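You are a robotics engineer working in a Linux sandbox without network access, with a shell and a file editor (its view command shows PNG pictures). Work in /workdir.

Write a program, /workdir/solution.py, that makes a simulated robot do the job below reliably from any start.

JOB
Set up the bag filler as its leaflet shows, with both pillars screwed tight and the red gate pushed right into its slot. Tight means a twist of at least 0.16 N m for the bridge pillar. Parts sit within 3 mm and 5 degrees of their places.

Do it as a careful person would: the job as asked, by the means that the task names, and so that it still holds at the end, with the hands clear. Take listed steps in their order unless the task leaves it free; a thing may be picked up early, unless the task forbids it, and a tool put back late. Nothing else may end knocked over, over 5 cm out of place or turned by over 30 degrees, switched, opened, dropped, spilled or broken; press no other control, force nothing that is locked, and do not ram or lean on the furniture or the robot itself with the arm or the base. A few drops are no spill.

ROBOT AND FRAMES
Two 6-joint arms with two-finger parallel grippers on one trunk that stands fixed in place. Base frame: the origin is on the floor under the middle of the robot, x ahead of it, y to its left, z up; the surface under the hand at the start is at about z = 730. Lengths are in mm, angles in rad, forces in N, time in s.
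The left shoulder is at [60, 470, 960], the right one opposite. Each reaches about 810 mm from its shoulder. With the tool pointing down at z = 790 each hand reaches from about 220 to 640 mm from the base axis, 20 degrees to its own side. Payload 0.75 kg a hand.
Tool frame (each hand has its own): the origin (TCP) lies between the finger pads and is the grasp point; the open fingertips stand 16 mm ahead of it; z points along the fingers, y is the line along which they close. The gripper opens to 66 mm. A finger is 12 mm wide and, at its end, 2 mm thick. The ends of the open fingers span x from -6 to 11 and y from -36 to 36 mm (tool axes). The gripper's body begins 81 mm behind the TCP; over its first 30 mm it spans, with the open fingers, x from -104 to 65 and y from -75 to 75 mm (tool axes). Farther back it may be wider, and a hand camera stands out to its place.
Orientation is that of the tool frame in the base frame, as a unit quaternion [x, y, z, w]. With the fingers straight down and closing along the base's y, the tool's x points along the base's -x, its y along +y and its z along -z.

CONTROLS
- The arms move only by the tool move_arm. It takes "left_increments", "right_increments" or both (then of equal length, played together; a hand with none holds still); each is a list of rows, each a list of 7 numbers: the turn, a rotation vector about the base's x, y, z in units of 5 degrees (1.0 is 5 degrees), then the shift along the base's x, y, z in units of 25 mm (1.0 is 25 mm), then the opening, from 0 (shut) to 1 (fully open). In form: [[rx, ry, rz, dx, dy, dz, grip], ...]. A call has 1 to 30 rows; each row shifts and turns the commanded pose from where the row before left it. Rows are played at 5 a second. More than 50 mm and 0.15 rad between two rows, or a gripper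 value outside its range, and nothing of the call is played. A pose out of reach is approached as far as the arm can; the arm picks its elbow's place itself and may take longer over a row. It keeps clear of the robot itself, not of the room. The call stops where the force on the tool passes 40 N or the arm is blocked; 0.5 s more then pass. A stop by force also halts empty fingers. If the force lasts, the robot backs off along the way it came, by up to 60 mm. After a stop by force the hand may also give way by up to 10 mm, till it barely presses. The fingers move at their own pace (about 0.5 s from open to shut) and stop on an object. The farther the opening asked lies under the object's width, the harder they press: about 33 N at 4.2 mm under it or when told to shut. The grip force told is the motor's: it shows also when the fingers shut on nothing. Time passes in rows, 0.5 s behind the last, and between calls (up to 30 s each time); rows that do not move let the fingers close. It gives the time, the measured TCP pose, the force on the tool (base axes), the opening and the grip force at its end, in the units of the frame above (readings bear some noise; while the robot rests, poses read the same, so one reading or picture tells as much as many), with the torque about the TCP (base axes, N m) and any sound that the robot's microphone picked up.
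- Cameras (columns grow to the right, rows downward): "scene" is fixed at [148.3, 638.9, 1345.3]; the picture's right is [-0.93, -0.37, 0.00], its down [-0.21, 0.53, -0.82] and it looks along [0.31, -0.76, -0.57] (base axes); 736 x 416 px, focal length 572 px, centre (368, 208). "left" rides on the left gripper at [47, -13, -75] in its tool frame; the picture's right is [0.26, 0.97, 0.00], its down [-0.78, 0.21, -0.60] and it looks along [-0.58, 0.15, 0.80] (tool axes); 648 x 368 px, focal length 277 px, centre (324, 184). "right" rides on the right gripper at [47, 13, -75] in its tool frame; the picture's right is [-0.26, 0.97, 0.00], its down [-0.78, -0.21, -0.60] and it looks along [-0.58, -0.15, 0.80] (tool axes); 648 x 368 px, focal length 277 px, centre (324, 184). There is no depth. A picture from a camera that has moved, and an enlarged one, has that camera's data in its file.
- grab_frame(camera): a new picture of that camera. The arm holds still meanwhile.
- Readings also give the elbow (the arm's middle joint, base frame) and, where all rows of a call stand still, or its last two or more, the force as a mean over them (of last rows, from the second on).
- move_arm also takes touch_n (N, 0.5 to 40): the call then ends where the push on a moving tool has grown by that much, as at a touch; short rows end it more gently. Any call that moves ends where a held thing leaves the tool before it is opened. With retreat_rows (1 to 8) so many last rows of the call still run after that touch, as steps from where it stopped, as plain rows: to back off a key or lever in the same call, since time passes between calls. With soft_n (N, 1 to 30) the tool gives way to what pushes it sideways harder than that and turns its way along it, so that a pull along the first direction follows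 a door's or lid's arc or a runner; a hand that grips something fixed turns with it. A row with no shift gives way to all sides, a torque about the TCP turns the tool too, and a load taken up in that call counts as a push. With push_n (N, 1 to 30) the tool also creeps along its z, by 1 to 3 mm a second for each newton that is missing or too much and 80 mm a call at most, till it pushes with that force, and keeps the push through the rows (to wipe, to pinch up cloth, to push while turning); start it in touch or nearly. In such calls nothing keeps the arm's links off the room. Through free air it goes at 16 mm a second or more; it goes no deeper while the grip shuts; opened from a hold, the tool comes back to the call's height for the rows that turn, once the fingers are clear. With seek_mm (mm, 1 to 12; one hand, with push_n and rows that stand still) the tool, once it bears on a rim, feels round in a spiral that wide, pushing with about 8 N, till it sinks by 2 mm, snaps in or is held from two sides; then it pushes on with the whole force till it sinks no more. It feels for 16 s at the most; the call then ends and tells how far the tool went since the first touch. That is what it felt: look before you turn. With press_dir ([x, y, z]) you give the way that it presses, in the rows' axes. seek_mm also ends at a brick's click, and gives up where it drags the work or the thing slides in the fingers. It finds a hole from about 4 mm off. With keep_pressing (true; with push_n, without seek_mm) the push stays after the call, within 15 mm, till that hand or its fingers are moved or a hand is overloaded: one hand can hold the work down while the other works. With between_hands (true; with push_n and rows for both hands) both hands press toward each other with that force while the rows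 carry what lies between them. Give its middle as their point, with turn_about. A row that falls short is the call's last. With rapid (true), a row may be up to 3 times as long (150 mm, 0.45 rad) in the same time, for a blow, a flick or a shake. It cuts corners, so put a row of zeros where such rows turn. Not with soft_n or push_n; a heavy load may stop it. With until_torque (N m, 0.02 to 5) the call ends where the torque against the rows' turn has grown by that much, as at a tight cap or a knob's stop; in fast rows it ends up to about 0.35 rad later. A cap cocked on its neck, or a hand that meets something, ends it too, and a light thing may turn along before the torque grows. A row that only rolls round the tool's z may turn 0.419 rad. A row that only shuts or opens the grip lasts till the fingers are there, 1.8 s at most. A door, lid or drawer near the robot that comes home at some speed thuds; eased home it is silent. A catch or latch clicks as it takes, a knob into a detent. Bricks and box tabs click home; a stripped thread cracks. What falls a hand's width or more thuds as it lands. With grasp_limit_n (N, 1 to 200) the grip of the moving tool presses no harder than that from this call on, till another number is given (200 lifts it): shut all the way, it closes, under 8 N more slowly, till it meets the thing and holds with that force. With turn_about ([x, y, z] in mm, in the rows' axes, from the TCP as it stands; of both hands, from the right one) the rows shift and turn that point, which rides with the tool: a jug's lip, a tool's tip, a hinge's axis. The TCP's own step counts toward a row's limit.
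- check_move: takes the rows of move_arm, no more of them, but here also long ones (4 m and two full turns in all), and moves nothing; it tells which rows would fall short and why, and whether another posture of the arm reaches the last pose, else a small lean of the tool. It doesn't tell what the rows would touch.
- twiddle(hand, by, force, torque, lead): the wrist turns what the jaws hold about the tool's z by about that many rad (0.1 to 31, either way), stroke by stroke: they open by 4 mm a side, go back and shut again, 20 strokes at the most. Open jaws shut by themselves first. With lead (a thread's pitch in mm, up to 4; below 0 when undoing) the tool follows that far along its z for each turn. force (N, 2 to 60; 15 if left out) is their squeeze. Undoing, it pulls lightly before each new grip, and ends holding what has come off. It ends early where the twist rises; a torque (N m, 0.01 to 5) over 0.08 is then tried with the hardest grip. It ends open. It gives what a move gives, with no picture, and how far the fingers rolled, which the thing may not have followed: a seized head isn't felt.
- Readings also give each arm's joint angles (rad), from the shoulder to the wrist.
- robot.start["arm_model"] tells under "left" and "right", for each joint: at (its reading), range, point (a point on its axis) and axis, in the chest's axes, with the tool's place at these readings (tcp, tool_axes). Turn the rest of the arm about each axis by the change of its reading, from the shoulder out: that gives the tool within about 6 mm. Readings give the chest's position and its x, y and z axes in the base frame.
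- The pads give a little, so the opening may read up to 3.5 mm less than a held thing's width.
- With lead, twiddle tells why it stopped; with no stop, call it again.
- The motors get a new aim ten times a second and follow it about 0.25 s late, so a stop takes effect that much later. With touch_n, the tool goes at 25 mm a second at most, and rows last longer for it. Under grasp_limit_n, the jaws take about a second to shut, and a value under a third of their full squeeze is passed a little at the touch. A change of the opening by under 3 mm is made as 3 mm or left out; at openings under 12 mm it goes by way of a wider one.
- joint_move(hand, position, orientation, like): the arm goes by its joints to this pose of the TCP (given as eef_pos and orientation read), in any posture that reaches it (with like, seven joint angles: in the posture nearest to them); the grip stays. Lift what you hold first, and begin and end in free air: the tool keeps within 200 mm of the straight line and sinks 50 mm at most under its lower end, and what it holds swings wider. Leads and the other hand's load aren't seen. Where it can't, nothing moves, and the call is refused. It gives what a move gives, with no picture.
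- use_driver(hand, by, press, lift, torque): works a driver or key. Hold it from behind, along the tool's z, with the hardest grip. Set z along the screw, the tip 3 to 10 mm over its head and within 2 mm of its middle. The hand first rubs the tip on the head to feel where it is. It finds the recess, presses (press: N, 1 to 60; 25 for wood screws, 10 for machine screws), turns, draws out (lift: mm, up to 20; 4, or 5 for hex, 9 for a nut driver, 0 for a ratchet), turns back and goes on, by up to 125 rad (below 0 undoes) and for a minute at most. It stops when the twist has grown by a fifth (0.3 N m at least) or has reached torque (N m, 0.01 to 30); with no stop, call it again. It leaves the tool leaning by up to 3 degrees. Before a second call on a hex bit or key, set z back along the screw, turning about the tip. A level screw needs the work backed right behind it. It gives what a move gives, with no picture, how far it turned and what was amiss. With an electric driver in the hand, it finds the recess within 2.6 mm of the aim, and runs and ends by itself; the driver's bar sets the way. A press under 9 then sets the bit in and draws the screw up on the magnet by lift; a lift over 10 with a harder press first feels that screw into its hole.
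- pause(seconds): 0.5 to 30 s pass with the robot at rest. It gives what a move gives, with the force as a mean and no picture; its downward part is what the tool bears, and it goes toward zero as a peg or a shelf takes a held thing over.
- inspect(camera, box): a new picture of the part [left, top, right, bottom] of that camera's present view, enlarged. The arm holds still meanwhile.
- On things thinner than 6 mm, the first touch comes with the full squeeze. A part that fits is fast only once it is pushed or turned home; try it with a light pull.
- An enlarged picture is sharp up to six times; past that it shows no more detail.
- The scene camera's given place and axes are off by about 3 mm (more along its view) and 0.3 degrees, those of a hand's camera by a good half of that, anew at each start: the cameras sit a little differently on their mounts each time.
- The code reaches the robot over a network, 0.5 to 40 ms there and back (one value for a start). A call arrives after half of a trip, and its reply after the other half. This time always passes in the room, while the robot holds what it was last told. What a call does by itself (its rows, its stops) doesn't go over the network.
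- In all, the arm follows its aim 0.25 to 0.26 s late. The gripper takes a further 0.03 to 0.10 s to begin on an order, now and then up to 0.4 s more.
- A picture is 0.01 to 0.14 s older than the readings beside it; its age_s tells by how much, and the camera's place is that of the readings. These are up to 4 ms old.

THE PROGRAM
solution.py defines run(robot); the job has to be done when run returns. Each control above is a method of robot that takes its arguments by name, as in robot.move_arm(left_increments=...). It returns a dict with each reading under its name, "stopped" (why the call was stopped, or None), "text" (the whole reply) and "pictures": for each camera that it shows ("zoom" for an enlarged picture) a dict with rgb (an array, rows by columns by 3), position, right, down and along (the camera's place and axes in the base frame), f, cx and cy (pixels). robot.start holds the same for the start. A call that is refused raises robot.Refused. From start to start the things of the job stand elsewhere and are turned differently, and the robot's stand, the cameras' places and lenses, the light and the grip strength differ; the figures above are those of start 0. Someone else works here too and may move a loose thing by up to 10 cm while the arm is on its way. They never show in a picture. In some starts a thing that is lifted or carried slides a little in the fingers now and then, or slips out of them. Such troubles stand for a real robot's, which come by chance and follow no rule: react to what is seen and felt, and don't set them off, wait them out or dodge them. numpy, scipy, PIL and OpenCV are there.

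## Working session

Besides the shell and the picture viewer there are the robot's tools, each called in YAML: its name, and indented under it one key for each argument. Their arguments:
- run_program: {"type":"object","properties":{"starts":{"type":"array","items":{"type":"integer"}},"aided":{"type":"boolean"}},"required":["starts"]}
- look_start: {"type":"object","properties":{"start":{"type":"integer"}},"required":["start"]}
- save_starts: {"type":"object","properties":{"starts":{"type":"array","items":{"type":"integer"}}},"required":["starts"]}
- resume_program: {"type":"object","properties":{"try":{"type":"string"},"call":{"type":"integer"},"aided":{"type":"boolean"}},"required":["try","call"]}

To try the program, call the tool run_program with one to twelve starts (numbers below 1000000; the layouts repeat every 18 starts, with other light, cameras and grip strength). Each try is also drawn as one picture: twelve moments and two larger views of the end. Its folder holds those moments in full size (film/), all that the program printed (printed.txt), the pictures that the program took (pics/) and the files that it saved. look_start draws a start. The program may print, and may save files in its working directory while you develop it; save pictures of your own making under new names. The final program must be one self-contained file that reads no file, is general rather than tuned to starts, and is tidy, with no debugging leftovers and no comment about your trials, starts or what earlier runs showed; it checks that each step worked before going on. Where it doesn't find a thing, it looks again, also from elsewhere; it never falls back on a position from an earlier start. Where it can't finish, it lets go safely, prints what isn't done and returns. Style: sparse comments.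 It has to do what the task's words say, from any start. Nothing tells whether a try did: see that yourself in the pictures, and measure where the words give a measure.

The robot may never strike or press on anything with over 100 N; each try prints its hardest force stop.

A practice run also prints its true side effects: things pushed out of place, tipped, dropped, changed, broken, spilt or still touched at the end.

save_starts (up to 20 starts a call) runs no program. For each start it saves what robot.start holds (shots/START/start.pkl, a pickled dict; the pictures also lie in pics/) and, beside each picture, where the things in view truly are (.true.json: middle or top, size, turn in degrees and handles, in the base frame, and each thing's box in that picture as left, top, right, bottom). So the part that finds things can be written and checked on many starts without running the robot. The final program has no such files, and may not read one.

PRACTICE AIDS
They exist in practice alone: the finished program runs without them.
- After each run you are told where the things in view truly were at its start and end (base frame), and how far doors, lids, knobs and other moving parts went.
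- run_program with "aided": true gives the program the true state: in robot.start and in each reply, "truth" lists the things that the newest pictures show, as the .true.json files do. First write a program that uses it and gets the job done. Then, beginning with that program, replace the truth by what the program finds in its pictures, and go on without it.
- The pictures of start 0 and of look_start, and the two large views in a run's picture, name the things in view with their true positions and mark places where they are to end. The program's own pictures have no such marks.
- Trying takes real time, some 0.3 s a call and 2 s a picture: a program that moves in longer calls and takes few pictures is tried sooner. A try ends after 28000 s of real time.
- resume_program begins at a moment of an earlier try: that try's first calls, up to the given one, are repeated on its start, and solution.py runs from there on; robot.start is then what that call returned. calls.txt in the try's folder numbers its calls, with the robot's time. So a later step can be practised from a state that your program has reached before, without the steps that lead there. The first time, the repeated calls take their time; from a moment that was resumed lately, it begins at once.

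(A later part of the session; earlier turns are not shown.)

```bash
cd /workdir && for s in 1 7 0; do echo "=== $s"; tail -42 runs/030_start$s/mon.txt | cut -c1-220; done
```

```text
=== 1
 261  grip 40 40.00 0.10 shift [ 1.91  0.12 -0.71  0.56 -0.09  0.01]
 263  look 39 r [ 521.4 -115.   824.6] surp [-0.36 -0.02 -0.11  0.02  0.08  0.  ] base [-0.07  1.34 -0.04] cam 0.98/60 base 0.81/117
 268  settle 5 [-0.39  0.35  0.24 -0.28 -0.14 -0.28]
 269  grip 0 23.40 9.80 shift [-0.17 -0.02  0.57 -0.01  0.19 -0.03]
 271  twist 0.05 F [-9.4 -8.   5.5] M [-0.04  0.01  0.05]
 274  grip 40 39.80 0.00 shift [ 2.42  2.37  5.79  0.58 -0.37 -0.06]
 276  look 40 r [ 520.6 -114.3  825.9] surp [ 0.29  0.08  0.11  0.05 -0.04 -0.09] base [-0.3   0.11  0.08] cam 0.97/59 base 0.75/104
 278  settle 2 [-0.39 -0.02 -1.41 -0.43 -0.23  0.06]
 279  grip 0 23.80 11.00 shift [-1.36  0.1   1.77  0.    0.14  0.22]
 281  twist 0.01 F [-17.5 -13.5   6.1] M [0.06 0.   0.01]
 284  grip 40 40.00 0.10 shift [ 2.26  0.74  0.35  0.38 -0.28 -0.26]
 286  look 41 r [ 521.1 -113.6  826.2] surp [-0.18 -0.09 -0.13 -0.03  0.01  0.01] base [ 0.07 -0.12 -0.37] cam 0.98/61 base 0.78/113
 291  settle 5 [ 0.48  0.19 -3.7   0.09 -0.1   0.14]
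 292  grip 0 23.50 9.90 shift [-0.28  0.25  1.1   0.24 -0.12  0.01]
 294  twist 0.03 F [-2.7 -3.4 10.9] M [-0.34  0.25  0.03]
 297  grip 40 40.00 0.00 shift [ 1.22  1.23 -0.86  0.49 -0.31  0.02]
 299  look 42 r [ 520.6 -113.8  825.9] surp [-0.23 -0.02 -0.08  0.01  0.05 -0.  ] base [ 0.08 -0.3   0.01] cam 1.00/61 base 0.79/112
 301  settle 2 [-0.15  0.5  -0.97 -0.4  -0.05 -0.05]
 302  grip 0 23.40 10.20 shift [-0.58  0.89  3.2   0.2   0.1  -0.08]
 304  twist 0.05 F [-18.1 -13.4   7.5] M [ 0.02 -0.04  0.05]
 307  grip 40 40.00 0.00 shift [ 1.62 -0.5   0.18  0.5   0.06 -0.  ]
 309  look 43 r [ 520.  -114.3  826.8] surp [-0.38 -0.12 -0.07 -0.01  0.07  0.06] base [ 0.01  0.42 -0.07] cam 0.98/62 base 0.83/116
 312  settle 3 [-0.43  0.1  -2.4  -0.64 -0.06  0.  ]
 313  grip 0 23.40 9.90 shift [-0.91  0.96  1.25 -0.09  0.23 -0.09]
 315  twist -0.02 F [-11.9  -9.3   7.2] M [-0.06  0.05 -0.02]
 318  grip 40 40.00 0.00 shift [ 1.05  0.3   0.1   0.4   0.09 -0.01]
 318  !! screw Trouble the pillar does not come tight
 318 Traceback (most recent call last):
  File "solution.py", line 7, in run
    job.set_pillar(); save(job)
    ~~~~~~~~~~~~~~^^
  File "/workdir/job.py", line 397, in set_pillar
    self.screw(pillar, y)
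    ~~~~~~~~~~^^^^^^^^^^^
  File "/workdir/mon.py", line 17, in g
    try: r=f(*a,**k)
           ~^^^^^^^^
  File "/workdir/job.py", line 375, in screw
    raise Trouble("the pillar does not come tight")
arm.Trouble: the pillar does not come tight

 319 TRUTH cup [402, 71] y44 t0 z739 | bridge [363, -72] y86 t3 z738 | gate [407, 179] y0 t0 z751 | hopper [542, -239] y0 t0 z747 | cover [360, -226] y150 t0 z739 | pillar [512, -116] y-27 t0 z755 | pillar [551, 106] y0 
=== 7
 204  grip 40 40.30 0.00 shift [ 0.3  -0.49  0.3   0.    0.   -0.  ]
 206  look 31 r [ 467.2 -216.5  825.8] surp [-0.2  -0.01 -0.19 -0.03  0.03 -0.01] base [-0.12  0.44  0.1 ] cam 0.95/56 base 0.85/138
 210  settle 4 [ 0.    0.23 -1.16 -0.09 -0.06 -0.03]
 211  grip 0 23.40 9.10 shift [-0.12 -0.29  0.27  0.03 -0.03  0.01]
 213  twist 0.07 F [-10.1  -7.3   6.4] M [-0.02 -0.16  0.07]
 216  grip 40 40.30 0.10 shift [0.4  0.2  0.9  0.   0.02 0.61]
 218  look 32 r [ 466.7 -215.9  825.6] surp [-0.31  0.   -0.02  0.04  0.07  0.03] base [ 0.13 -0.26 -0.15] cam 0.92/54 base 0.83/134
 219  settle 1 [ 0.13 -0.19 -1.08 -0.32 -0.14 -0.17]
 220  grip 0 23.40 9.80 shift [-0.31 -0.85  0.95 -0.18  0.16  0.38]
 222  twist 0.07 F [-11.2  -7.2   7.5] M [-0.04 -0.06  0.07]
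 225  grip 40 40.30 0.20 shift [ 1.59  0.42  2.06  0.16 -0.19  0.15]
 227  look 33 r [ 467.2 -216.   825.4] surp [-0.21 -0.03 -0.18 -0.04  0.02  0.01] base [-0.09 -0.11 -0.05] cam 0.93/55 base 0.83/134
 228  settle 1 [-0.3  -0.38 -0.67 -0.04 -0.22 -0.24]
 229  grip 0 23.40 9.40 shift [-0.38 -1.02  0.82 -0.21  0.25 -0.02]
 231  twist 0.09 F [-6.3 -3.3  8.6] M [-0.18  0.39  0.09]
 234  grip 40 40.30 0.20 shift [ 1.22  0.68  2.29 -0.01 -0.01 -0.02]
 236  look 34 r [ 467.7 -217.4  826. ] surp [-0.17 -0.03 -0.25 -0.06  0.02 -0.02] base [-0.12  0.19  0.05] cam 0.95/56 base 0.83/136
 237  settle 1 [ 0.1   0.12 -1.01 -0.43 -0.25 -0.03]
 238  grip 0 23.40 9.10 shift [-0.34  0.32  0.63  0.06 -0.02  0.11]
 240  twist 0.04 F [-13.1  -8.4   7.8] M [ 0.   -0.17  0.04]
 243  grip 40 40.30 0.00 shift [ 1.81 -0.3   1.8  -0.06 -0.11 -0.01]
 245  look 35 r [ 468.2 -217.1  827.2] surp [ 0.01 -0.04 -0.11 -0.05 -0.02 -0.01] base [-0.01  0.28 -0.02] cam 0.93/55 base 0.82/135
 251  settle 6 [-0.18 -0.31 -3.29 -0.6  -0.26 -0.39]
 252  grip 0 23.40 9.70 shift [-0.58 -0.3   0.05 -0.16  0.13  0.  ]
 254  twist 0.09 F [-8.1 -5.9  9.2] M [-0.27  0.35  0.09]
 257  grip 40 40.30 0.10 shift [ 1.18 -1.47 -0.    0.    0.01 -0.  ]
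 257  !! screw Trouble the pillar does not come tight
 257 Traceback (most recent call last):
  File "solution.py", line 7, in run
    job.set_pillar(); save(job)
    ~~~~~~~~~~~~~~^^
  File "/workdir/job.py", line 397, in set_pillar
    self.screw(pillar, y)
    ~~~~~~~~~~^^^^^^^^^^^
  File "/workdir/mon.py", line 17, in g
    try: r=f(*a,**k)
           ~^^^^^^^^
  File "/workdir/job.py", line 375, in screw
    raise Trouble("the pillar does not come tight")
arm.Trouble: the pillar does not come tight

 258 TRUTH cup [423, -4] y0 t0 z739 | bridge [321, -149] y0 t0 z741 | gate [356, 79] y0 t0 z751 | hopper [491, -339] y0 t0 z747 | cover [338, -354] y42 t0 z739 | pillar [501, 66] y0 t0 z739 | pillar [461, -217] y-29 t0 z
=== 0
 263  grip 40 39.80 0.30 shift [-2.11  1.73  0.1   0.01 -0.    0.26]
 265  look 39 r [ 453.  -111.9  826.6] surp [ 0.04  0.02 -0.05  0.02  0.01 -0.02] base [ 0.12 -0.22  0.04] cam 0.97/62 base 0.94/119
 269  settle 4 [-0.17 -0.31 -1.69  0.32  1.01  0.02]
 270  grip 0 23.30 9.10 shift [-0.09 -1.72  0.15 -0.31 -0.1  -0.13]
 272  twist 0.09 F [-5.6 -5.5  3.9] M [-0.07 -0.03  0.09]
 275  grip 40 39.80 0.10 shift [-2.01  1.51 -0.02 -0.06  0.15  0.25]
 277  look 40 r [ 452.5 -112.6  826.8] surp [ 0.11  0.02  0.01  0.03  0.   -0.02] base [-0.2   0.16 -0.04] cam 0.97/59 base 0.94/118
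 281  settle 4 [ 0.12  0.39 -3.    0.36  0.86  0.05]
 282  grip 0 23.50 9.90 shift [-0.18 -0.18 -0.29 -0.02 -0.25  0.09]
 284  twist 0.06 F [-7.4 -8.6  3.7] M [-0.01 -0.12  0.06]
 287  grip 40 39.80 0.00 shift [-2.01  1.93 -0.3   0.01 -0.    0.26]
 289  look 41 r [ 451.6 -113.   827.2] surp [ 0.09 -0.07 -0.13 -0.04 -0.03 -0.  ] base [ 0.03  0.13 -0.04] cam 0.94/59 base 0.95/118
 297  settle 8 [-0.04  0.46 -3.28  0.37  0.53 -0.04]
 298  grip 0 23.30 9.70 shift [ 0.14 -0.34 -0.28 -0.01 -0.08 -0.4 ]
 300  twist 0.11 F [-11.3 -10.2   5.4] M [ 0.02 -0.21  0.11]
 303  grip 40 39.80 0.20 shift [-2.41  2.03 -0.1   0.01 -0.    0.26]
 305  look 42 r [ 451.2 -110.8  827.8] surp [ 0.23 -0.02 -0.17 -0.04 -0.06 -0.06] base [-0.12  0.18  0.11] cam 0.97/62 base 0.95/119
 311  settle 6 [ 0.04  0.03 -1.66 -0.17 -0.06  0.02]
 312  grip 0 23.30 9.90 shift [-0.38 -0.8   0.24 -0.07  0.11  0.21]
 314  twist 0.11 F [-5.4 -6.8  3.1] M [-0.05 -0.06  0.11]
 317  grip 40 39.80 0.10 shift [-1.    0.07 -0.25 -0.13  0.3   0.1 ]
 319  look 43 r [ 452.6 -112.8  826.5] surp [-0.04 -0.02 -0.    0.01  0.02  0.02] base [ 0.12 -0.26 -0.21] cam 0.97/60 base 0.94/118
 323  settle 4 [-0.19 -0.06 -2.88  0.27  0.63 -0.17]
 324  grip 0 23.30 9.90 shift [-0.33 -0.8   0.08 -0.22  0.08 -0.02]
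 326  twist 0.06 F [-10.8 -10.2   5.6] M [ 0.03 -0.22  0.06]
 329  grip 40 39.80 0.00 shift [-1.3   0.07  0.25 -0.03  0.25  0.15]
 329  !! screw Trouble the pillar does not come tight
 329 Traceback (most recent call last):
  File "solution.py", line 7, in run
    job.set_pillar(); save(job)
    ~~~~~~~~~~~~~~^^
  File "/workdir/job.py", line 397, in set_pillar
    self.screw(pillar, y)
    ~~~~~~~~~~^^^^^^^^^^^
  File "/workdir/mon.py", line 17, in g
    try: r=f(*a,**k)
           ~^^^^^^^^
  File "/workdir/job.py", line 375, in screw
    raise Trouble("the pillar does not come tight")
arm.Trouble: the pillar does not come tight

 330 TRUTH cup [342, 103] y108 t0 z739 | bridge [320, -50] y0 t0 z741 | gate [355, 178] y0 t0 z751 | hopper [490, -240] y0 t0 z747 | cover [329, -230] y-27 t0 z739 | pillar [459, -118] y-25 t0 z755 | pillar [500, 105] y0
```

```bash
cd /workdir && for s in 1 7 0 4; do echo "=== $s"; grep -E "STROKES|twist|TIGHTEN|SCREW|confirm|!!|PICK|\*\*" runs/030_start$s/mon.txt | cut -c1-120 | awk '{printf "%s;", $0; if (NR%3==0) print ""}' | sed 's/  */ /g'; echo; done
```

```text
=== 1
 20 PICK pillar left t6 w24 az-36>-48 to [344. 40. 739.] cost 0.1; 48 PICK pillar right t6 w24 az59>35 to [ 519. -117. 760.] cost 0.1; 106 confirm pillar [ 0.13 -0.16 -0.33 0.05 -0.14 -0. ] pillar 0.94/149;
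 107 SCREW; 107 STROKES right 0 122.62 170.00; 124 twist -0.00 F [-15.4 -11.6 6.2] M [-0.02 -0.2 0. ];
 135 twist 0.07 F [-17. -13.7 7.4] M [-0.08 -0.19 0.07]; 150 twist 0.08 F [-11.6 -9.3 8.4] M [-0.19 0.18 0.08]; 162 twist 0.06 F [-5.7 -4.8 10.8] M [-0.26 0.28 0.06];
 174 twist 0.02 F [-16.1 -12.3 4.8] M [-0.07 -0.07 0.02]; 183 twist 0.09 F [-5.2 -5.2 6.8] M [-0.27 0.14 0.09]; 195 twist 0.03 F [-10.5 -7.9 7.7] M [-0.05 0.18 0.03];
 206 twist 0.04 F [-8.1 -6.5 10.6] M [-0.25 0.36 0.04]; 215 twist 0.03 F [-9.9 -6.7 5.5] M [-0.15 0.31 0.03]; 225 twist 0.05 F [-2.2 -1.1 7.7] M [-0.2 0.19 0.05];
 239 twist 0.06 F [-9.2 -7.4 9.1] M [-0.26 0.32 0.06]; 249 twist 0.04 F [-17.1 -13.6 4.6] M [ 0.09 -0.04 0.04]; 258 twist 0.06 F [-1.2 -0.1 4.9] M [-0.22 0.27 0.06];
 271 twist 0.05 F [-9.4 -8. 5.5] M [-0.04 0.01 0.05]; 281 twist 0.01 F [-17.5 -13.5 6.1] M [0.06 0. 0.01]; 294 twist 0.03 F [-2.7 -3.4 10.9] M [-0.34 0.25 0.03];
 304 twist 0.05 F [-18.1 -13.4 7.5] M [ 0.02 -0.04 0.05]; 315 twist -0.02 F [-11.9 -9.3 7.2] M [-0.06 0.05 -0.02]; 318 !! screw Trouble the pillar does not come tight;
 try: r=f(*a,**k);
=== 7
 20 PICK pillar right t18 w24 az48>24 to [ 466. -220. 760.] cost 1.0; 58 confirm pillar [ 0.14 0.02 -0.31 0.1 -0.22 0. ] pillar 0.88/132; 59 SCREW;
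 59 STROKES right 0 116.53 170.00; 75 twist -0.01 F [-9.6 -6.7 4.3] M [ 0.01 -0.08 -0.01]; 85 twist 0.04 F [-4.8 -4.1 9.3] M [-0.11 0.38 0.04];
 97 twist 0.00 F [-13.1 -9.1 8.4] M [0.08 0.01 0. ]; 108 twist 0.03 F [-10.4 -7.7 7.2] M [ 0.08 -0.13 0.03]; 117 twist 0.04 F [-10.7 -6.7 7.4] M [-0.07 -0.12 0.04];
 128 twist 0.06 F [-15.8 -8.9 10.7] M [-0.01 -0.11 0.06]; 137 twist -0.01 F [-12. -7.9 10.4] M [-0.04 0.13 -0.01]; 146 twist -0.02 F [-10.6 -6.4 9. ] M [-0.08 0.21 -0.02];
 158 twist -0.02 F [-13.4 -8.3 9.6] M [-0.08 0.07 -0.02]; 168 twist 0.14 F [-13.2 -7.6 8.8] M [-0.01 -0.15 0.14]; 177 twist 0.07 F [-11.4 -7.2 6.8] M [ 0.06 -0.19 0.07];
 186 twist 0.09 F [-4.9 -2.3 8.8] M [-0.21 0.35 0.09]; 201 twist 0.04 F [-11.3 -6.6 7.2] M [-0.05 0.09 0.04]; 213 twist 0.07 F [-10.1 -7.3 6.4] M [-0.02 -0.16 0.07];
 222 twist 0.07 F [-11.2 -7.2 7.5] M [-0.04 -0.06 0.07]; 231 twist 0.09 F [-6.3 -3.3 8.6] M [-0.18 0.39 0.09]; 240 twist 0.04 F [-13.1 -8.4 7.8] M [ 0. -0.17 0.04];
 254 twist 0.09 F [-8.1 -5.9 9.2] M [-0.27 0.35 0.09]; 257 !! screw Trouble the pillar does not come tight; try: r=f(*a,**k);

=== 0
 20 PICK pillar left t0 w24 az-47>-60 to [282. 60. 739.] cost 0.0; 54 PICK pillar right t6 w24 az71>47 to [ 456. -116. 760.] cost 0.1; 91 confirm pillar [ 0.11 -0.09 -0.07 0.11 -0.1 0. ] pillar 0.86/137;
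 92 SCREW; 92 STROKES right 0 126.80 170.00; 109 twist 0.03 F [-2.8 -3.5 8.7] M [-0.27 0.24 0.03];
 121 twist -0.00 F [-9.7 -8. 5. ] M [ 0.07 -0.04 0. ]; 134 twist 0.04 F [-10.4 -8.5 4.4] M [-0.02 -0.21 0.04]; 145 twist 0.05 F [-8.1 -6. 3.8] M [-0.11 0.15 0.05];
 159 twist 0.07 F [-9.5 -8.7 7.1] M [-0.16 0.04 0.07]; 169 twist 0.08 F [-7.1 -6.2 4. ] M [-0.24 0.04 0.08]; 180 twist -0.00 F [-6.4 -6.4 5. ] M [0.02 0.04 0. ];
 197 twist 0.06 F [-5.1 -4.4 4.6] M [-0.23 0.03 0.06]; 207 twist 0.05 F [-5.9 -4.8 4. ] M [-0.24 0.06 0.05]; 224 twist 0.08 F [-5.4 -6.8 6. ] M [-0.16 -0.01 0.08];
 235 twist 0.12 F [-2.8 -3.3 2.1] M [-0.14 -0.03 0.12]; 249 twist 0.07 F [-0.6 -1.8 1.4] M [-0.17 0.19 0.07]; 260 twist 0.10 F [-2.1 -3.2 2.8] M [-0.2 0.17 0.1 ];
 272 twist 0.09 F [-5.6 -5.5 3.9] M [-0.07 -0.03 0.09]; 284 twist 0.06 F [-7.4 -8.6 3.7] M [-0.01 -0.12 0.06]; 300 twist 0.11 F [-11.3 -10.2 5.4] M [ 0.02 -0.21 0.11];
 314 twist 0.11 F [-5.4 -6.8 3.1] M [-0.05 -0.06 0.11]; 326 twist 0.06 F [-10.8 -10.2 5.6] M [ 0.03 -0.22 0.06]; 329 !! screw Trouble the pillar does not come tight;
 try: r=f(*a,**k);
=== 4
 20 PICK pillar left t42 w24 az36>-47 to [515. -66. 760.] cost 3.9; 58 confirm pillar [-1.18 0.82 0.44 0.18 0.21 -0. ] pillar 0.94/117; 59 SCREW;
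 59 STROKES right 16 86.59 90.00; 73 twist -0.00 F [13.8 9.3 0.1] M [-0.11 0.31 0.08]; 82 twist -0.02 F [13.2 8.6 0.3] M [-0.1 0.33 0.07];
 91 twist -0.02 F [12.8 9.2 0.6] M [-0.11 0.29 0.06]; 101 twist -0.00 F [11.1 8.5 0.4] M [-0.13 0.28 0.07]; 114 twist 0.02 F [11.3 7.9 1.1] M [-0.06 0.24 0.08];
 124 twist 0.02 F [12.4 8.6 -1. ] M [-0.12 0.31 0.1 ]; 135 twist -0.03 F [9.1 7.2 1.8] M [-0.11 0.34 0.06]; 146 twist 0.01 F [10.8 7.9 1.5] M [-0.13 0.34 0.1 ];
 156 twist 0.01 F [8.9 6.1 0.3] M [-0.1 0.27 0.08]; 166 twist -0.02 F [10.2 6.9 1. ] M [-0.07 0.33 0.07]; 181 twist -0.01 F [-1.2 -0.5 0.7] M [-0.02 0.27 0.07];
 193 twist -0.01 F [11.8 8.4 0.6] M [-0.11 0.36 0.09]; 210 twist -0.05 F [11.2 6.1 1. ] M [-0.12 0.38 0.05]; 227 twist 0.01 F [11.6 7.5 0.4] M [-0.22 0.3 0.08];
 239 twist -0.03 F [12.2 9.7 0. ] M [-0.1 0.29 0.05]; 253 twist -0.03 F [10.5 8.3 -1.5] M [-0.01 0.15 0.01]; 263 twist 0.12 F [13. 9.9 -0.7] M [-0.1 0.29 0.2 ];
 277 twist 0.15 F [14.2 11.2 -1.5] M [-0.07 0.27 0.23]; 277 TIGHTEN; 279 twist 0.12 F [-5.1 -4.7 11.2] M [-0.3 0.18 0.16];
 280 twist 0.20 F [10.9 8.5 3.8] M [-0.24 0.33 0.29]; 281 twist 0.20 F [10.4 7.1 1.8] M [-0.2 0.27 0.27]; 282 twist 0.18 F [10.4 7.1 2.2] M [-0.16 0.29 0.26];
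 283 twist 0.24 F [3.3 3.1 0.4] M [-0.06 0.01 0.25]; 284 twist 0.15 F [8.6 7.5 2.7] M [-0.18 0.3 0.23]; 285 twist 0.24 F [ 4.1 2.3 -0.1] M [-0.04 0.02 0.25];
 286 twist 0.18 F [10.4 6.8 2.2] M [-0.23 0.26 0.24]; 287 twist 0.20 F [-0.6 -0.4 -2.7] M [ 0.08 -0.27 0.14]; 288 twist 0.16 F [ 2.2 3.3 -2.2] M [0.02 0.06 0.19];
 289 twist 0.14 F [13.2 9.2 0.5] M [-0.1 0.29 0.22]; 290 twist 0.09 F [ 0.9 1.2 -4.9] M [ 0.2 -0.04 0.1 ]; 291 twist 0.10 F [-5.3 -3.2 -3.5] M [ 0.22 -0.14 0.09];
 292 twist 0.16 F [ 9.3 6.8 -0.9] M [-0.15 0.27 0.23]; 293 twist 0.10 F [ 7.3 5.7 -0.1] M [-0.06 0.29 0.18]; 294 twist 0.07 F [12.2 8.9 2. ] M [-0.12 0.27 0.13];
 295 twist 0.13 F [ 4.7 4. -2. ] M [ 0. -0.06 0.12]; 296 twist 0.07 F [11.9 9.4 1. ] M [-0.1 0.23 0.12]; 297 twist 0.04 F [ 4.2 2.4 -1.6] M [0.13 0.08 0.08];
 298 twist 0.11 F [ 5.7 3.7 -1.9] M [-0.01 -0.02 0.11]; 299 twist 0.10 F [ 5.5 4.5 -0.5] M [-0.02 0.26 0.17]; 300 twist 0.12 F [11.3 9.6 2. ] M [-0.17 0.33 0.19];
 301 twist 0.18 F [ 6.5 4.6 -0.6] M [ 0.03 -0.08 0.17]; 302 twist 0.14 F [ 6.8 5.4 -1.8] M [-0.01 0.09 0.17]; 303 twist 0.16 F [ 8.8 7.6 -0.5] M [-0.07 0.33 0.24];
 304 twist 0.23 F [ 6.9 6.3 -1.2] M [-0.01 0.1 0.27]; 314 twist 0.11 F [11.5 8.9 1. ] M [-0.16 0.3 0.19]; 328 twist 0.14 F [13.4 7.8 -1.3] M [-0.13 0.18 0.19];
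 328 TIGHTEN; 330 twist 0.12 F [-11.1 -9.9 12.9] M [-0.03 -0.24 0.05]; 331 twist 0.22 F [7.2 4.4 4.7] M [-0.29 0.33 0.3 ];
 332 twist 0.23 F [7. 5.2 4.7] M [-0.13 0.31 0.32]; 333 twist 0.26 F [8.5 6.2 4. ] M [-0.11 0.33 0.36]; 334 twist 0.32 F [8.4 6.2 3.8] M [-0.18 0.25 0.39];
 339 confirm pillar [ 0.28 1.08 0.05 0.4 -0.27 -0. ] pillar 0.93/137; 340 PICK pillar left t12 w24 az-24>-49 to [514. 69. 760.] cost 0.3; 374 confirm pillar [-0.03 0.16 -0.04 0.03 0.16 0. ] pillar 0.87/143;
 375 SCREW; 375 STROKES left 12 4.77 100.00; 396 twist -0.00 F [ 8.7 -7.5 -0.4] M [ 0.04 -0.08 0.01];
 406 twist -0.01 F [ 10.8 -12.1 1. ] M [0.34 0.12 0.06]; 415 twist -0.04 F [ 14.9 -14.1 -2.3] M [0.29 0.14 0.02]; 423 twist 0.01 F [ 14.7 -12. -1. ] M [0.26 0.05 0.07];
 439 twist -0.01 F [ 10.6 -11. 2.5] M [0.28 0.21 0.05]; 449 twist 0.03 F [ 11.8 -12.3 -1. ] M [0.21 0.17 0.07]; 457 twist 0.01 F [ 13.7 -14.2 0.3] M [0.25 0.15 0.06];
 474 twist -0.01 F [ 13.8 -13.6 -1.7] M [0.3 0.05 0.05]; 483 twist -0.03 F [ 13.5 -13.6 -1.2] M [0.28 0.18 0.03]; 495 twist -0.01 F [ 11.5 -12.6 0.1] M [0.27 0.15 0.04];
 512 twist 0.03 F [ 16.2 -16.4 -2.6] M [0.22 0.04 0.08]; 525 twist 0.03 F [ 15.7 -14.5 -2.2] M [0.28 0.18 0.09]; 534 twist 0.01 F [ 11.2 -12.2 0. ] M [0.37 0.15 0.09];
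 544 twist 0.03 F [ 11.1 -13.4 -0.2] M [0.26 0.18 0.08]; 555 twist -0.02 F [ 10.9 -11.8 -0.1] M [0.35 0.13 0.05]; 565 twist 0.10 F [ 13.7 -13.8 -1.6] M [0.18 0.18 0.14];
 574 twist 0.10 F [ 14.9 -15.4 -1.4] M [0.22 0.13 0.15]; 584 twist 0.08 F [ 11.5 -12.5 0.8] M [0.26 0.19 0.13]; 594 twist 0.10 F [ 14.6 -16. -1.7] M [0.25 0.13 0.15];
 605 twist 0.12 F [ 15.1 -15.8 -2.4] M [0.23 0.1 0.17]; 618 twist 0.10 F [ 14.2 -14.1 -2.3] M [0.25 0.15 0.15]; 628 twist 0.10 F [ 14.9 -15.1 -2. ] M [0.26 0.11 0.16];
 644 twist 0.14 F [ 13.9 -13.9 -2. ] M [0.22 0.16 0.19]; 644 TIGHTEN; 646 twist 0.14 F [-0.4 -0.6 11.2] M [0.27 0.35 0.19];
 647 twist 0.14 F [ 8.5 -9.9 6. ] M [0.25 0.33 0.19]; 648 twist 0.17 F [ 3.3 -3.9 -0.1] M [ 0.02 -0.05 0.18]; 649 twist 0.16 F [-3.2 2. -0.8] M [-0.04 -0.16 0.16];
 650 twist 0.16 F [ 1.9 -2.2 -0.3] M [0.24 0.14 0.21]; 651 twist 0.11 F [10. -9.1 3. ] M [0.34 0.17 0.18]; 652 twist 0.14 F [ 4.4 -5.4 0.5] M [0.05 0.03 0.15];
 653 twist 0.14 F [ 5.5 -5. -1.2] M [0.15 0.07 0.17]; 654 twist 0.10 F [ 10.5 -10.4 1.2] M [0.18 0.1 0.14]; 655 twist 0.13 F [ 6. -5.8 0.4] M [0.22 0.15 0.17];
 656 twist 0.08 F [ 5.7 -5.6 -0.6] M [0.16 0.08 0.11]; 657 twist 0.04 F [ 10.8 -10.2 2.7] M [0.35 0.2 0.11]; 658 twist 0.09 F [ 0.9 -1.4 -1.5] M [-0.06 -0.18 0.09];
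 659 twist 0.11 F [ 5.2 -4.9 -0.5] M [0.06 0. 0.13]; 660 twist 0.10 F [ 6.2 -6.3 0.2] M [ 0.11 -0.04 0.13]; 661 twist 0.15 F [ 11.8 -11.7 0.7] M [0.22 0.14 0.19];
 662 twist 0.20 F [ 11.5 -12.7 0.7] M [0.27 0.18 0.25]; 663 twist 0.18 F [ 10.1 -11.2 0.5] M [0.29 0.14 0.24]; 664 twist 0.19 F [ 12.1 -12. 1.6] M [0.29 0.18 0.24];
 665 twist 0.23 F [ 13.8 -13.5 0.6] M [0.33 0.19 0.29]; 666 twist 0.31 F [ 7.5 -7.8 -2.2] M [-0.04 0.01 0.31]; 667 twist 0.23 F [ 12.2 -12.2 1.3] M [0.32 0.15 0.29];
 668 twist 0.31 F [ 9.4 -8.5 -1.3] M [0.05 0.02 0.33]; 669 twist 0.25 F [ 11.5 -11.1 2.5] M [0.34 0.12 0.32]; 670 twist 0.28 F [ 5.5 -6.7 -1.1] M [-0.18 -0.13 0.26];
 671 twist 0.31 F [ 2.9 -2.7 -2.6] M [-0.04 -0.13 0.32]; 688 twist 0.17 F [ 11.7 -12.2 0.5] M [0.24 0.15 0.22]; 688 TIGHTEN;
 690 twist 0.15 F [ 0.9 -1.7 16.1] M [0.27 0.36 0.2 ]; 691 twist 0.18 F [ 4.9 -6.1 7.7] M [0.33 0.25 0.25]; 692 twist 0.25 F [-0.3 -1.8 1.7] M [ 0.05 -0.04 0.27];
 693 twist 0.23 F [ 4. -5.1 2.6] M [0.28 0.13 0.29]; 694 twist 0.27 F [ 8. -9.2 4.2] M [0.26 0.32 0.32]; 695 twist 0.25 F [ 9.9 -9.2 3.8] M [0.27 0.23 0.31];
 696 twist 0.22 F [ 8.4 -9.3 3.1] M [0.3 0.19 0.28]; 697 twist 0.20 F [ 5.5 -6.9 2.6] M [0.16 0.12 0.24]; 698 twist 0.21 F [ 8.3 -9.5 2. ] M [0.29 0.18 0.27];
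 699 twist 0.19 F [ 8.5 -8.5 0.8] M [0.3 0.17 0.25]; 700 twist 0.19 F [ 9.8 -9.9 3. ] M [0.25 0.19 0.24]; 701 twist 0.23 F [ 11.7 -10.6 3.9] M [0.25 0.26 0.28];
 702 twist 0.16 F [ 10.2 -10.1 2.9] M [0.29 0.21 0.22]; 703 twist 0.12 F [ 11.1 -11.6 2.7] M [0.33 0.19 0.19]; 704 twist 0.14 F [-0.5 0.4 -0.1] M [ 0.11 -0.06 0.17];
 705 twist 0.20 F [ 10.8 -10.7 2.1] M [0.27 0.22 0.25]; 706 twist 0.16 F [-8.1 8.4 -0.4] M [-0.19 -0.32 0.14]; 707 twist 0.13 F [ 10.3 -11.5 3.5] M [0.28 0.21 0.18];
 708 twist 0.15 F [ 10.8 -11.5 3.7] M [0.26 0.22 0.2 ]; 709 twist 0.12 F [-0.2 1.4 0.6] M [-0.02 -0.24 0.14]; 710 twist 0.07 F [ 9.9 -10.3 2.8] M [0.29 0.22 0.12];
 711 twist 0.13 F [ 10.6 -11.5 3.3] M [0.32 0.19 0.19]; 712 twist 0.11 F [ 5.3 -4.2 0.7] M [ 0.15 -0.07 0.15]; 713 twist 0.09 F [-5.8 6.1 1.1] M [-0.26 -0.28 0.06];
 714 twist 0.07 F [ 6.7 -5.6 1.7] M [ 0.1 -0.06 0.1 ]; 715 twist 0.06 F [ 2.8 -2.4 -0.6] M [ 0.03 -0.15 0.08]; 732 twist 0.18 F [ 13.1 -13.4 -0.6] M [0.22 0.15 0.23];
 732 TIGHTEN; 734 twist 0.18 F [-3. 2. 12.9] M [0.27 0.36 0.24]; 735 twist 0.22 F [ 8.4 -9. 5.3] M [0.26 0.23 0.28];
 736 twist 0.24 F [ 1.9 -1.8 1.2] M [ 0.01 -0.05 0.25]; 737 twist 0.24 F [ 4.9 -5. 0.3] M [0.27 0.14 0.3 ]; 738 twist 0.23 F [ 5.3 -5. 0.6] M [0.25 0.17 0.29];
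 739 twist 0.27 F [ 5.9 -5.9 0.1] M [0.3 0.15 0.34]; 740 twist 0.26 F [ 9.4 -9.6 2.8] M [0.19 0.32 0.3 ]; 741 twist 0.23 F [ 5.4 -5.5 1.3] M [0.29 0.16 0.29];
 742 twist 0.25 F [ 5.8 -5.3 1.7] M [0.25 0.15 0.3 ]; 743 twist 0.26 F [ 10.7 -10.8 2.5] M [0.24 0.29 0.31]; 744 twist 0.17 F [ 10.2 -12.4 2.8] M [0.28 0.15 0.23];
 745 twist 0.23 F [ 11.3 -11.6 2. ] M [0.26 0.19 0.28]; 746 twist 0.17 F [ 8.3 -9. 0.4] M [0.24 0.17 0.22]; 747 twist 0.18 F [ 8.1 -8.4 1.4] M [0.24 0.22 0.23];
 748 twist 0.19 F [ 8.5 -7.9 0.8] M [0.27 0.17 0.25]; 749 twist 0.18 F [ 8.7 -8.7 1.1] M [0.27 0.15 0.24]; 750 twist 0.20 F [ 7.4 -8.3 0.3] M [0.19 0.17 0.24];
 751 twist 0.16 F [ 8.1 -8.6 0.9] M [0.3 0.18 0.22]; 752 twist 0.17 F [ 7.8 -8.7 0.1] M [0.26 0.14 0.22]; 753 twist 0.09 F [ 5.6 -5.2 0.9] M [ 0.06 -0.18 0.12];
 754 twist 0.06 F [ 5.6 -4.3 0. ] M [ 0.16 -0.13 0.11]; 755 twist 0.13 F [ 12.5 -11.6 1.5] M [0.29 0.2 0.18]; 756 twist 0.07 F [ 2.3 -1.4 0. ] M [-0.02 -0.25 0.09];
 757 twist 0.09 F [ 9.5 -10.3 0.9] M [0.3 0.16 0.14]; 758 twist 0.04 F [ 10. -10.4 2.1] M [0.24 0.16 0.08]; 759 twist 0.04 F [-1.9 2.7 0.6] M [-0.11 -0.31 0.04];
 774 twist 0.14 F [ 12.6 -13.3 -0.3] M [0.2 0.1 0.19]; 774 TIGHTEN; 776 twist 0.19 F [-4.9 4.3 11.8] M [0.13 0.22 0.22];
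 777 twist 0.18 F [ 4.4 -7.7 5.5] M [0.34 0.22 0.26]; 778 twist 0.25 F [ 1. -1.9 0.5] M [-0.04 -0.14 0.25]; 779 twist 0.27 F [ 4.4 -5.9 0.4] M [0.23 0.15 0.32];
 780 twist 0.29 F [ 9.4 -10.9 2.1] M [0.15 0.27 0.33]; 781 twist 0.24 F [ 5.1 -4.5 0.2] M [0.24 0.16 0.29]; 782 twist 0.22 F [ 1.8 -2.9 -0.1] M [0.2 0.09 0.27];
 783 twist 0.21 F [ 7.8 -9.3 0.8] M [0.17 0.16 0.25]; 784 twist 0.20 F [ 8.4 -8.1 -0.1] M [0.38 0.13 0.28]; 785 twist 0.23 F [ 10.4 -10.8 0.2] M [0.28 0.15 0.29];
 786 twist 0.23 F [ 7. -7.8 1. ] M [0.27 0.12 0.29]; 787 twist 0.18 F [ 9.7 -10.1 -0.2] M [0.26 0.12 0.24]; 788 twist 0.19 F [ 8.2 -8.2 0.9] M [0.31 0.16 0.25];
 789 twist 0.20 F [ 6.6 -7.2 -0.3] M [0.26 0.14 0.25]; 790 twist 0.13 F [ 9.6 -10.1 0.9] M [0.23 0.08 0.18]; 791 twist 0.14 F [ 10.9 -11.1 2.3] M [0.26 0.13 0.19];
 792 twist 0.17 F [ 7. -6.4 -0.9] M [0.2 0.12 0.21]; 793 twist 0.16 F [ 10.4 -11.6 0.5] M [0.29 0.13 0.22]; 794 twist 0.12 F [ 5.6 -8. 0. ] M [0.24 0.14 0.17];
 795 twist 0.15 F [ 5.3 -5.3 0.1] M [0.16 0.04 0.19]; 796 twist 0.11 F [ 7.1 -7.3 -0.7] M [0.26 0.14 0.16]; 797 twist 0.11 F [ 11.7 -10.4 0.9] M [0.34 0.14 0.18];
 798 twist 0.12 F [ 10.7 -10.4 0.8] M [0.26 0.15 0.17]; 799 twist 0.07 F [ 9.7 -9.4 -0.6] M [0.25 0.12 0.12]; 800 twist 0.06 F [ 9.6 -8.5 2.4] M [0.31 0.15 0.12];
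 801 twist 0.03 F [ 10.9 -11.4 1.1] M [0.4 0.14 0.11]; 813 twist 0.17 F [ 13.6 -14.2 0.2] M [0.27 0.14 0.23]; 813 TIGHTEN;
 815 twist 0.18 F [ 1.4 -2.5 17. ] M [0.24 0.38 0.24]; 816 twist 0.18 F [ 1. -2.7 5. ] M [ 0.17 -0.07 0.22]; 817 twist 0.24 F [ 0.2 -0.4 1.4] M [ 0. -0.12 0.25];
 818 twist 0.24 F [ 4.4 -5.3 2.6] M [0.25 0.17 0.3 ]; 819 twist 0.27 F [ 8. -10.3 2.7] M [0.28 0.18 0.33]; 820 twist 0.23 F [ 8.7 -9.9 3.9] M [0.29 0.22 0.3 ];
 821 twist 0.26 F [ 8.6 -8.9 3.9] M [0.27 0.21 0.32]; 822 twist 0.26 F [ 3.9 -5.4 1.4] M [0.08 0.1 0.28]; 823 twist 0.25 F [ 8.7 -9.4 2.7] M [0.21 0.2 0.3 ];
 824 twist 0.26 F [ 7.9 -9.2 3.5] M [0.24 0.2 0.31]; 825 twist 0.16 F [ 9. -10.6 4.4] M [0.38 0.17 0.24]; 826 twist 0.18 F [ 9.3 -9.9 3.4] M [0.3 0.18 0.24];
 827 twist 0.19 F [ 10.8 -10.1 2.7] M [0.27 0.18 0.25]; 828 twist 0.18 F [ 10. -10.9 3.2] M [0.34 0.16 0.25]; 829 twist 0.19 F [ 4.4 -3.6 2. ] M [ 0.08 -0.06 0.21];
 830 twist 0.19 F [ 10. -10.2 1.5] M [0.3 0.23 0.25]; 831 twist 0.12 F [ 2.4 -3.6 -0.9] M [ 0.14 -0.07 0.16]; 832 twist 0.22 F [ 4.8 -4.1 -0.5] M [0.03 0.1 0.23];
 833 twist 0.12 F [ 9.9 -10.9 1.4] M [0.3 0.17 0.18]; 834 twist 0.15 F [ 6.5 -6.6 1.9] M [0.22 0.16 0.19]; 835 twist 0.19 F [ 9.6 -10.1 2.8] M [0.2 0.25 0.22];
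 836 twist 0.12 F [ 1.7 -1.9 1.7] M [-0.03 -0.14 0.12]; 837 twist 0.15 F [ 10.8 -10.4 2.3] M [0.22 0.26 0.19]; 838 twist 0.15 F [10.5 -9.9 2.6] M [0.23 0.2 0.19];
 839 twist 0.05 F [ 0.3 -0.7 0.2] M [-0.06 -0.21 0.05]; 840 twist 0.12 F [ 8.4 -9.2 0.8] M [0.23 0.28 0.15]; 854 twist 0.17 F [ 12.7 -12.2 -1. ] M [0.3 0.18 0.24];
 854 TIGHTEN; 856 twist 0.14 F [ 2.5 -3.9 15.5] M [0.26 0.31 0.2 ]; 857 twist 0.18 F [-1.7 1.3 3.7] M [ 0.14 -0.06 0.22];
 858 twist 0.23 F [ 9.2 -9.4 2.4] M [0.3 0.2 0.3]; 859 twist 0.27 F [ 8.5 -9.7 3.2] M [0.27 0.21 0.34]; 860 twist 0.25 F [ 8.5 -9.8 2.8] M [0.31 0.22 0.32];
 861 twist 0.23 F [ 8.7 -8.9 3.3] M [0.32 0.22 0.31]; 862 twist 0.26 F [ 1.2 -2.4 -0.5] M [ 0.11 -0.01 0.29]; 863 twist 0.23 F [ 8.4 -9. 2.8] M [0.29 0.19 0.3 ];
 864 twist 0.23 F [ 8.1 -9.4 1.9] M [0.23 0.24 0.28]; 865 twist 0.21 F [ 9.7 -9.4 2.7] M [0.31 0.19 0.28]; 866 twist 0.19 F [ 9.6 -11.2 3.2] M [0.31 0.29 0.25];
 867 twist 0.21 F [ 10.5 -11. 2.7] M [0.26 0.21 0.27]; 868 twist 0.23 F [ 10. -10.3 2.8] M [0.25 0.25 0.28]; 869 twist 0.17 F [ 7.8 -7.2 2.1] M [0.21 0.02 0.22];
 870 twist 0.15 F [-4.3 3.3 -1.2] M [ 0.01 -0.22 0.16]; 871 twist 0.11 F [ 6.9 -7.6 1.7] M [0.34 0.19 0.18]; 872 twist 0.16 F [10. -9.6 3.1] M [0.29 0.23 0.22];
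 873 twist 0.12 F [ 3.9 -3.6 -0.4] M [ 0.09 -0.11 0.15]; 874 twist 0.13 F [ 10. -10. 1.8] M [0.26 0.26 0.18]; 875 twist 0.09 F [ 6.4 -6.9 1.4] M [0.14 0. 0.12];
 876 twist 0.17 F [ 9.5 -10.1 2.4] M [0.24 0.27 0.21]; 877 twist 0.12 F [ 3.3 -2.7 -0.3] M [ 0.02 -0.12 0.13]; 878 twist 0.17 F [10.1 -9.9 2.6] M [0.26 0.25 0.22];
 879 twist 0.15 F [ 10.1 -10.5 3.1] M [0.24 0.23 0.19]; 880 twist 0.03 F [ 7.4 -8.1 0.5] M [ 0.19 -0.04 0.07]; 881 twist 0.13 F [ 8.7 -8.2 1.3] M [0.22 0.28 0.16];
 893 twist 0.16 F [ 11.8 -12.7 0.2] M [0.24 0.12 0.22]; 893 TIGHTEN; 895 twist 0.14 F [-2.2 1.2 12.3] M [0.29 0.33 0.21];
 896 twist 0.23 F [ 4.5 -5.8 5.9] M [0.26 0.23 0.29]; 897 twist 0.23 F [ 6. -7.6 3.1] M [0.27 0.19 0.3 ]; 898 twist 0.25 F [ 6.2 -6.6 2.3] M [0.26 0.2 0.31];
 899 twist 0.24 F [ 6.3 -7. 2.8] M [0.27 0.2 0.3 ]; 900 twist 0.19 F [ 6.6 -7.2 3.3] M [0.23 0.17 0.24]; 901 twist 0.23 F [ 8.1 -9.5 3.4] M [0.29 0.25 0.3 ];
 902 twist 0.21 F [ 8.9 -9.6 3.8] M [0.29 0.18 0.28]; 903 twist 0.22 F [ 9.3 -9.6 2.7] M [0.3 0.17 0.29]; 904 twist 0.25 F [ 8. -8.6 2.9] M [0.21 0.21 0.3 ];
 905 twist 0.17 F [ 8.3 -9.8 3.1] M [0.26 0.18 0.23]; 906 twist 0.10 F [ 9.6 -8.4 3.2] M [0.36 0.19 0.18]; 907 twist 0.13 F [-1.6 2. -0.4] M [-0.08 -0.2 0.12];
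 908 twist 0.15 F [ 7.6 -8.5 2. ] M [0.25 0.19 0.2 ]; 909 twist 0.16 F [ 7.8 -8.1 1.7] M [0.24 0.21 0.21]; 910 twist 0.21 F [ 9.1 -8.7 2.5] M [0.24 0.24 0.26];
 911 twist 0.12 F [ 3.7 -3.2 0.6] M [ 0.07 -0.06 0.14]; 912 twist 0.15 F [ 8.4 -7.6 0.4] M [0.29 0.23 0.21]; 913 twist 0.13 F [ 4.6 -4.6 1. ] M [ 0.02 -0.08 0.14];
 914 twist 0.14 F [ 4.2 -3.8 0. ] M [0.28 0.12 0.2 ]; 915 twist 0.10 F [ 7.3 -8. 2.2] M [0.29 0.13 0.16]; 916 twist 0.05 F [ 6. -6. 1.5] M [ 0.09 -0.08 0.08];
 917 twist 0.09 F [ 1.9 -1.6 -0.5] M [-0.01 -0.21 0.1 ]; 918 twist 0.18 F [ 5.7 -6.7 0.1] M [0.25 0.19 0.23]; 919 twist 0.06 F [ 4.4 -3.9 -0.4] M [0.06 0.06 0.07];
 920 twist 0.01 F [ 9.3 -9.3 2.6] M [0.42 0.2 0.09]; 934 twist 0.19 F [ 12.8 -13.2 -2.3] M [0.25 0.15 0.25]; 934 TIGHTEN;
 936 twist 0.16 F [ 2.1 -1.9 13.8] M [0.25 0.33 0.22]; 937 twist 0.18 F [-2.3 2.1 2. ] M [ 0.02 -0.21 0.18]; 938 twist 0.26 F [ 4.8 -5.8 1.1] M [0.26 0.09 0.32];
 939 twist 0.23 F [ 7.4 -8. 4.5] M [0.31 0.17 0.3 ]; 940 twist 0.25 F [ 7.6 -8.6 2.9] M [0.26 0.27 0.31]; 941 twist 0.17 F [ 8. -9.8 2.4] M [0.29 0.21 0.24];
 942 twist 0.20 F [ 8.7 -9.7 2.8] M [0.28 0.22 0.27]; 943 twist 0.22 F [ 8.9 -9.3 2.6] M [0.27 0.18 0.29]; 944 twist 0.20 F [ 3.9 -4.5 -0.4] M [0.2 0.04 0.25];
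 945 twist 0.25 F [ 8.1 -9. 2. ] M [0.25 0.21 0.31]; 946 twist 0.21 F [ 8.9 -9.1 2.2] M [0.27 0.16 0.27]; 947 twist 0.22 F [ 8.6 -8.8 0.9] M [0.25 0.17 0.28];
 948 twist 0.25 F [ 5.3 -6.1 1.3] M [0.19 0.15 0.3 ]; 949 twist 0.16 F [ 8.2 -9.4 2.3] M [0.26 0.23 0.22]; 950 twist 0.21 F [10.2 -9.6 1.5] M [0.28 0.19 0.27];
 951 twist 0.15 F [ 3.7 -3.8 1. ] M [ 0.13 -0.05 0.18]; 952 twist 0.15 F [ 6.9 -7.8 0. ] M [0.26 0.14 0.21]; 953 twist 0.12 F [ 4. -3.2 -1.2] M [-0.12 -0.22 0.1 ];
 954 twist 0.12 F [ 2.4 -2.5 -2.2] M [-0.01 -0.19 0.13]; 955 twist 0.10 F [-1.5 2.4 -2.7] M [-0.07 -0.24 0.1 ]; 956 twist 0.21 F [ 7.3 -7.4 0.2] M [0.23 0.2 0.26];
 957 twist 0.16 F [ 7.3 -8. 0.2] M [0.27 0.15 0.22]; 958 twist 0.13 F [ 7.6 -8.3 1.6] M [0.23 0.19 0.18]; 959 twist -0.00 F [ 9.4 -10.1 2.9] M [0.32 0.15 0.06];
 960 twist 0.10 F [ 9.2 -9.5 2.2] M [0.18 0.24 0.13]; 961 twist 0.17 F [ 9.3 -9.6 2.3] M [0.2 0.28 0.21]; 978 twist 0.14 F [ 10.7 -10.6 -0.7] M [0.19 0.07 0.19];
 978 TIGHTEN; 980 twist 0.17 F [-3.6 2.2 12.9] M [0.21 0.36 0.23]; 981 twist 0.18 F [ 2.6 -4.3 5.3] M [0.19 0. 0.22];
 982 twist 0.21 F [ 7.1 -8.9 3.8] M [0.39 0.21 0.3 ]; 983 twist 0.28 F [ 7.8 -9.2 3.9] M [0.25 0.36 0.35]; 984 twist 0.28 F [ 7.7 -8.3 3.5] M [0.28 0.27 0.35];
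 985 twist 0.21 F [ 2.4 -3. 0.5] M [0.23 0.07 0.27]; 986 twist 0.23 F [ 8.4 -9.5 1.8] M [0.33 0.22 0.31]; 987 twist 0.22 F [ 8.9 -10.7 2.2] M [0.27 0.28 0.29];
 988 twist 0.21 F [ 7.8 -9.5 2. ] M [0.29 0.2 0.28]; 989 twist 0.19 F [ 8. -9.8 3.3] M [0.28 0.22 0.26]; 990 twist 0.23 F [ 7.3 -9.6 2.5] M [0.26 0.22 0.29];
 991 twist 0.18 F [ 7.8 -8.3 2.4] M [0.28 0.17 0.25]; 992 twist 0.12 F [ 6.7 -8.6 2.1] M [0.34 0.17 0.19]; 993 twist 0.20 F [ 8.2 -9.3 1.9] M [0.25 0.2 0.26];
 994 twist 0.20 F [ 8.5 -9.2 2.2] M [0.25 0.22 0.26]; 995 twist 0.16 F [ 7.8 -9.4 2.9] M [0.26 0.21 0.22]; 996 twist 0.08 F [ 7.4 -8.9 3.1] M [0.38 0.21 0.16];
 997 twist 0.20 F [ 5.8 -7.2 0.7] M [0.18 0.18 0.24]; 998 twist 0.14 F [ 7.4 -9.1 1.8] M [0.26 0.2 0.2 ]; 999 twist 0.16 F [ 5. -6.6 2. ] M [ 0.09 -0.04 0.18];
1000 twist 0.12 F [ 1.7 -2.4 0.5] M [ 0.04 -0.14 0.14];1001 twist 0.13 F [ 6.9 -7.3 0.4] M [0.25 0.27 0.18];1002 twist 0.14 F [ 9.8 -9.6 2.7] M [0.26 0.21 0.19];
1003 twist 0.06 F [ 2.5 -2.2 -0.7] M [-0.06 -0.21 0.06];1004 twist 0.02 F [ 10.4 -11. 0.7] M [0.37 0.13 0.1 ];1005 twist 0.10 F [ 0.6 -0.2 0.5] M [-0.09 -0.28 0.09];
1008 !! screw Trouble the pillar does not come tight; try: r=f(*a,**k);
```

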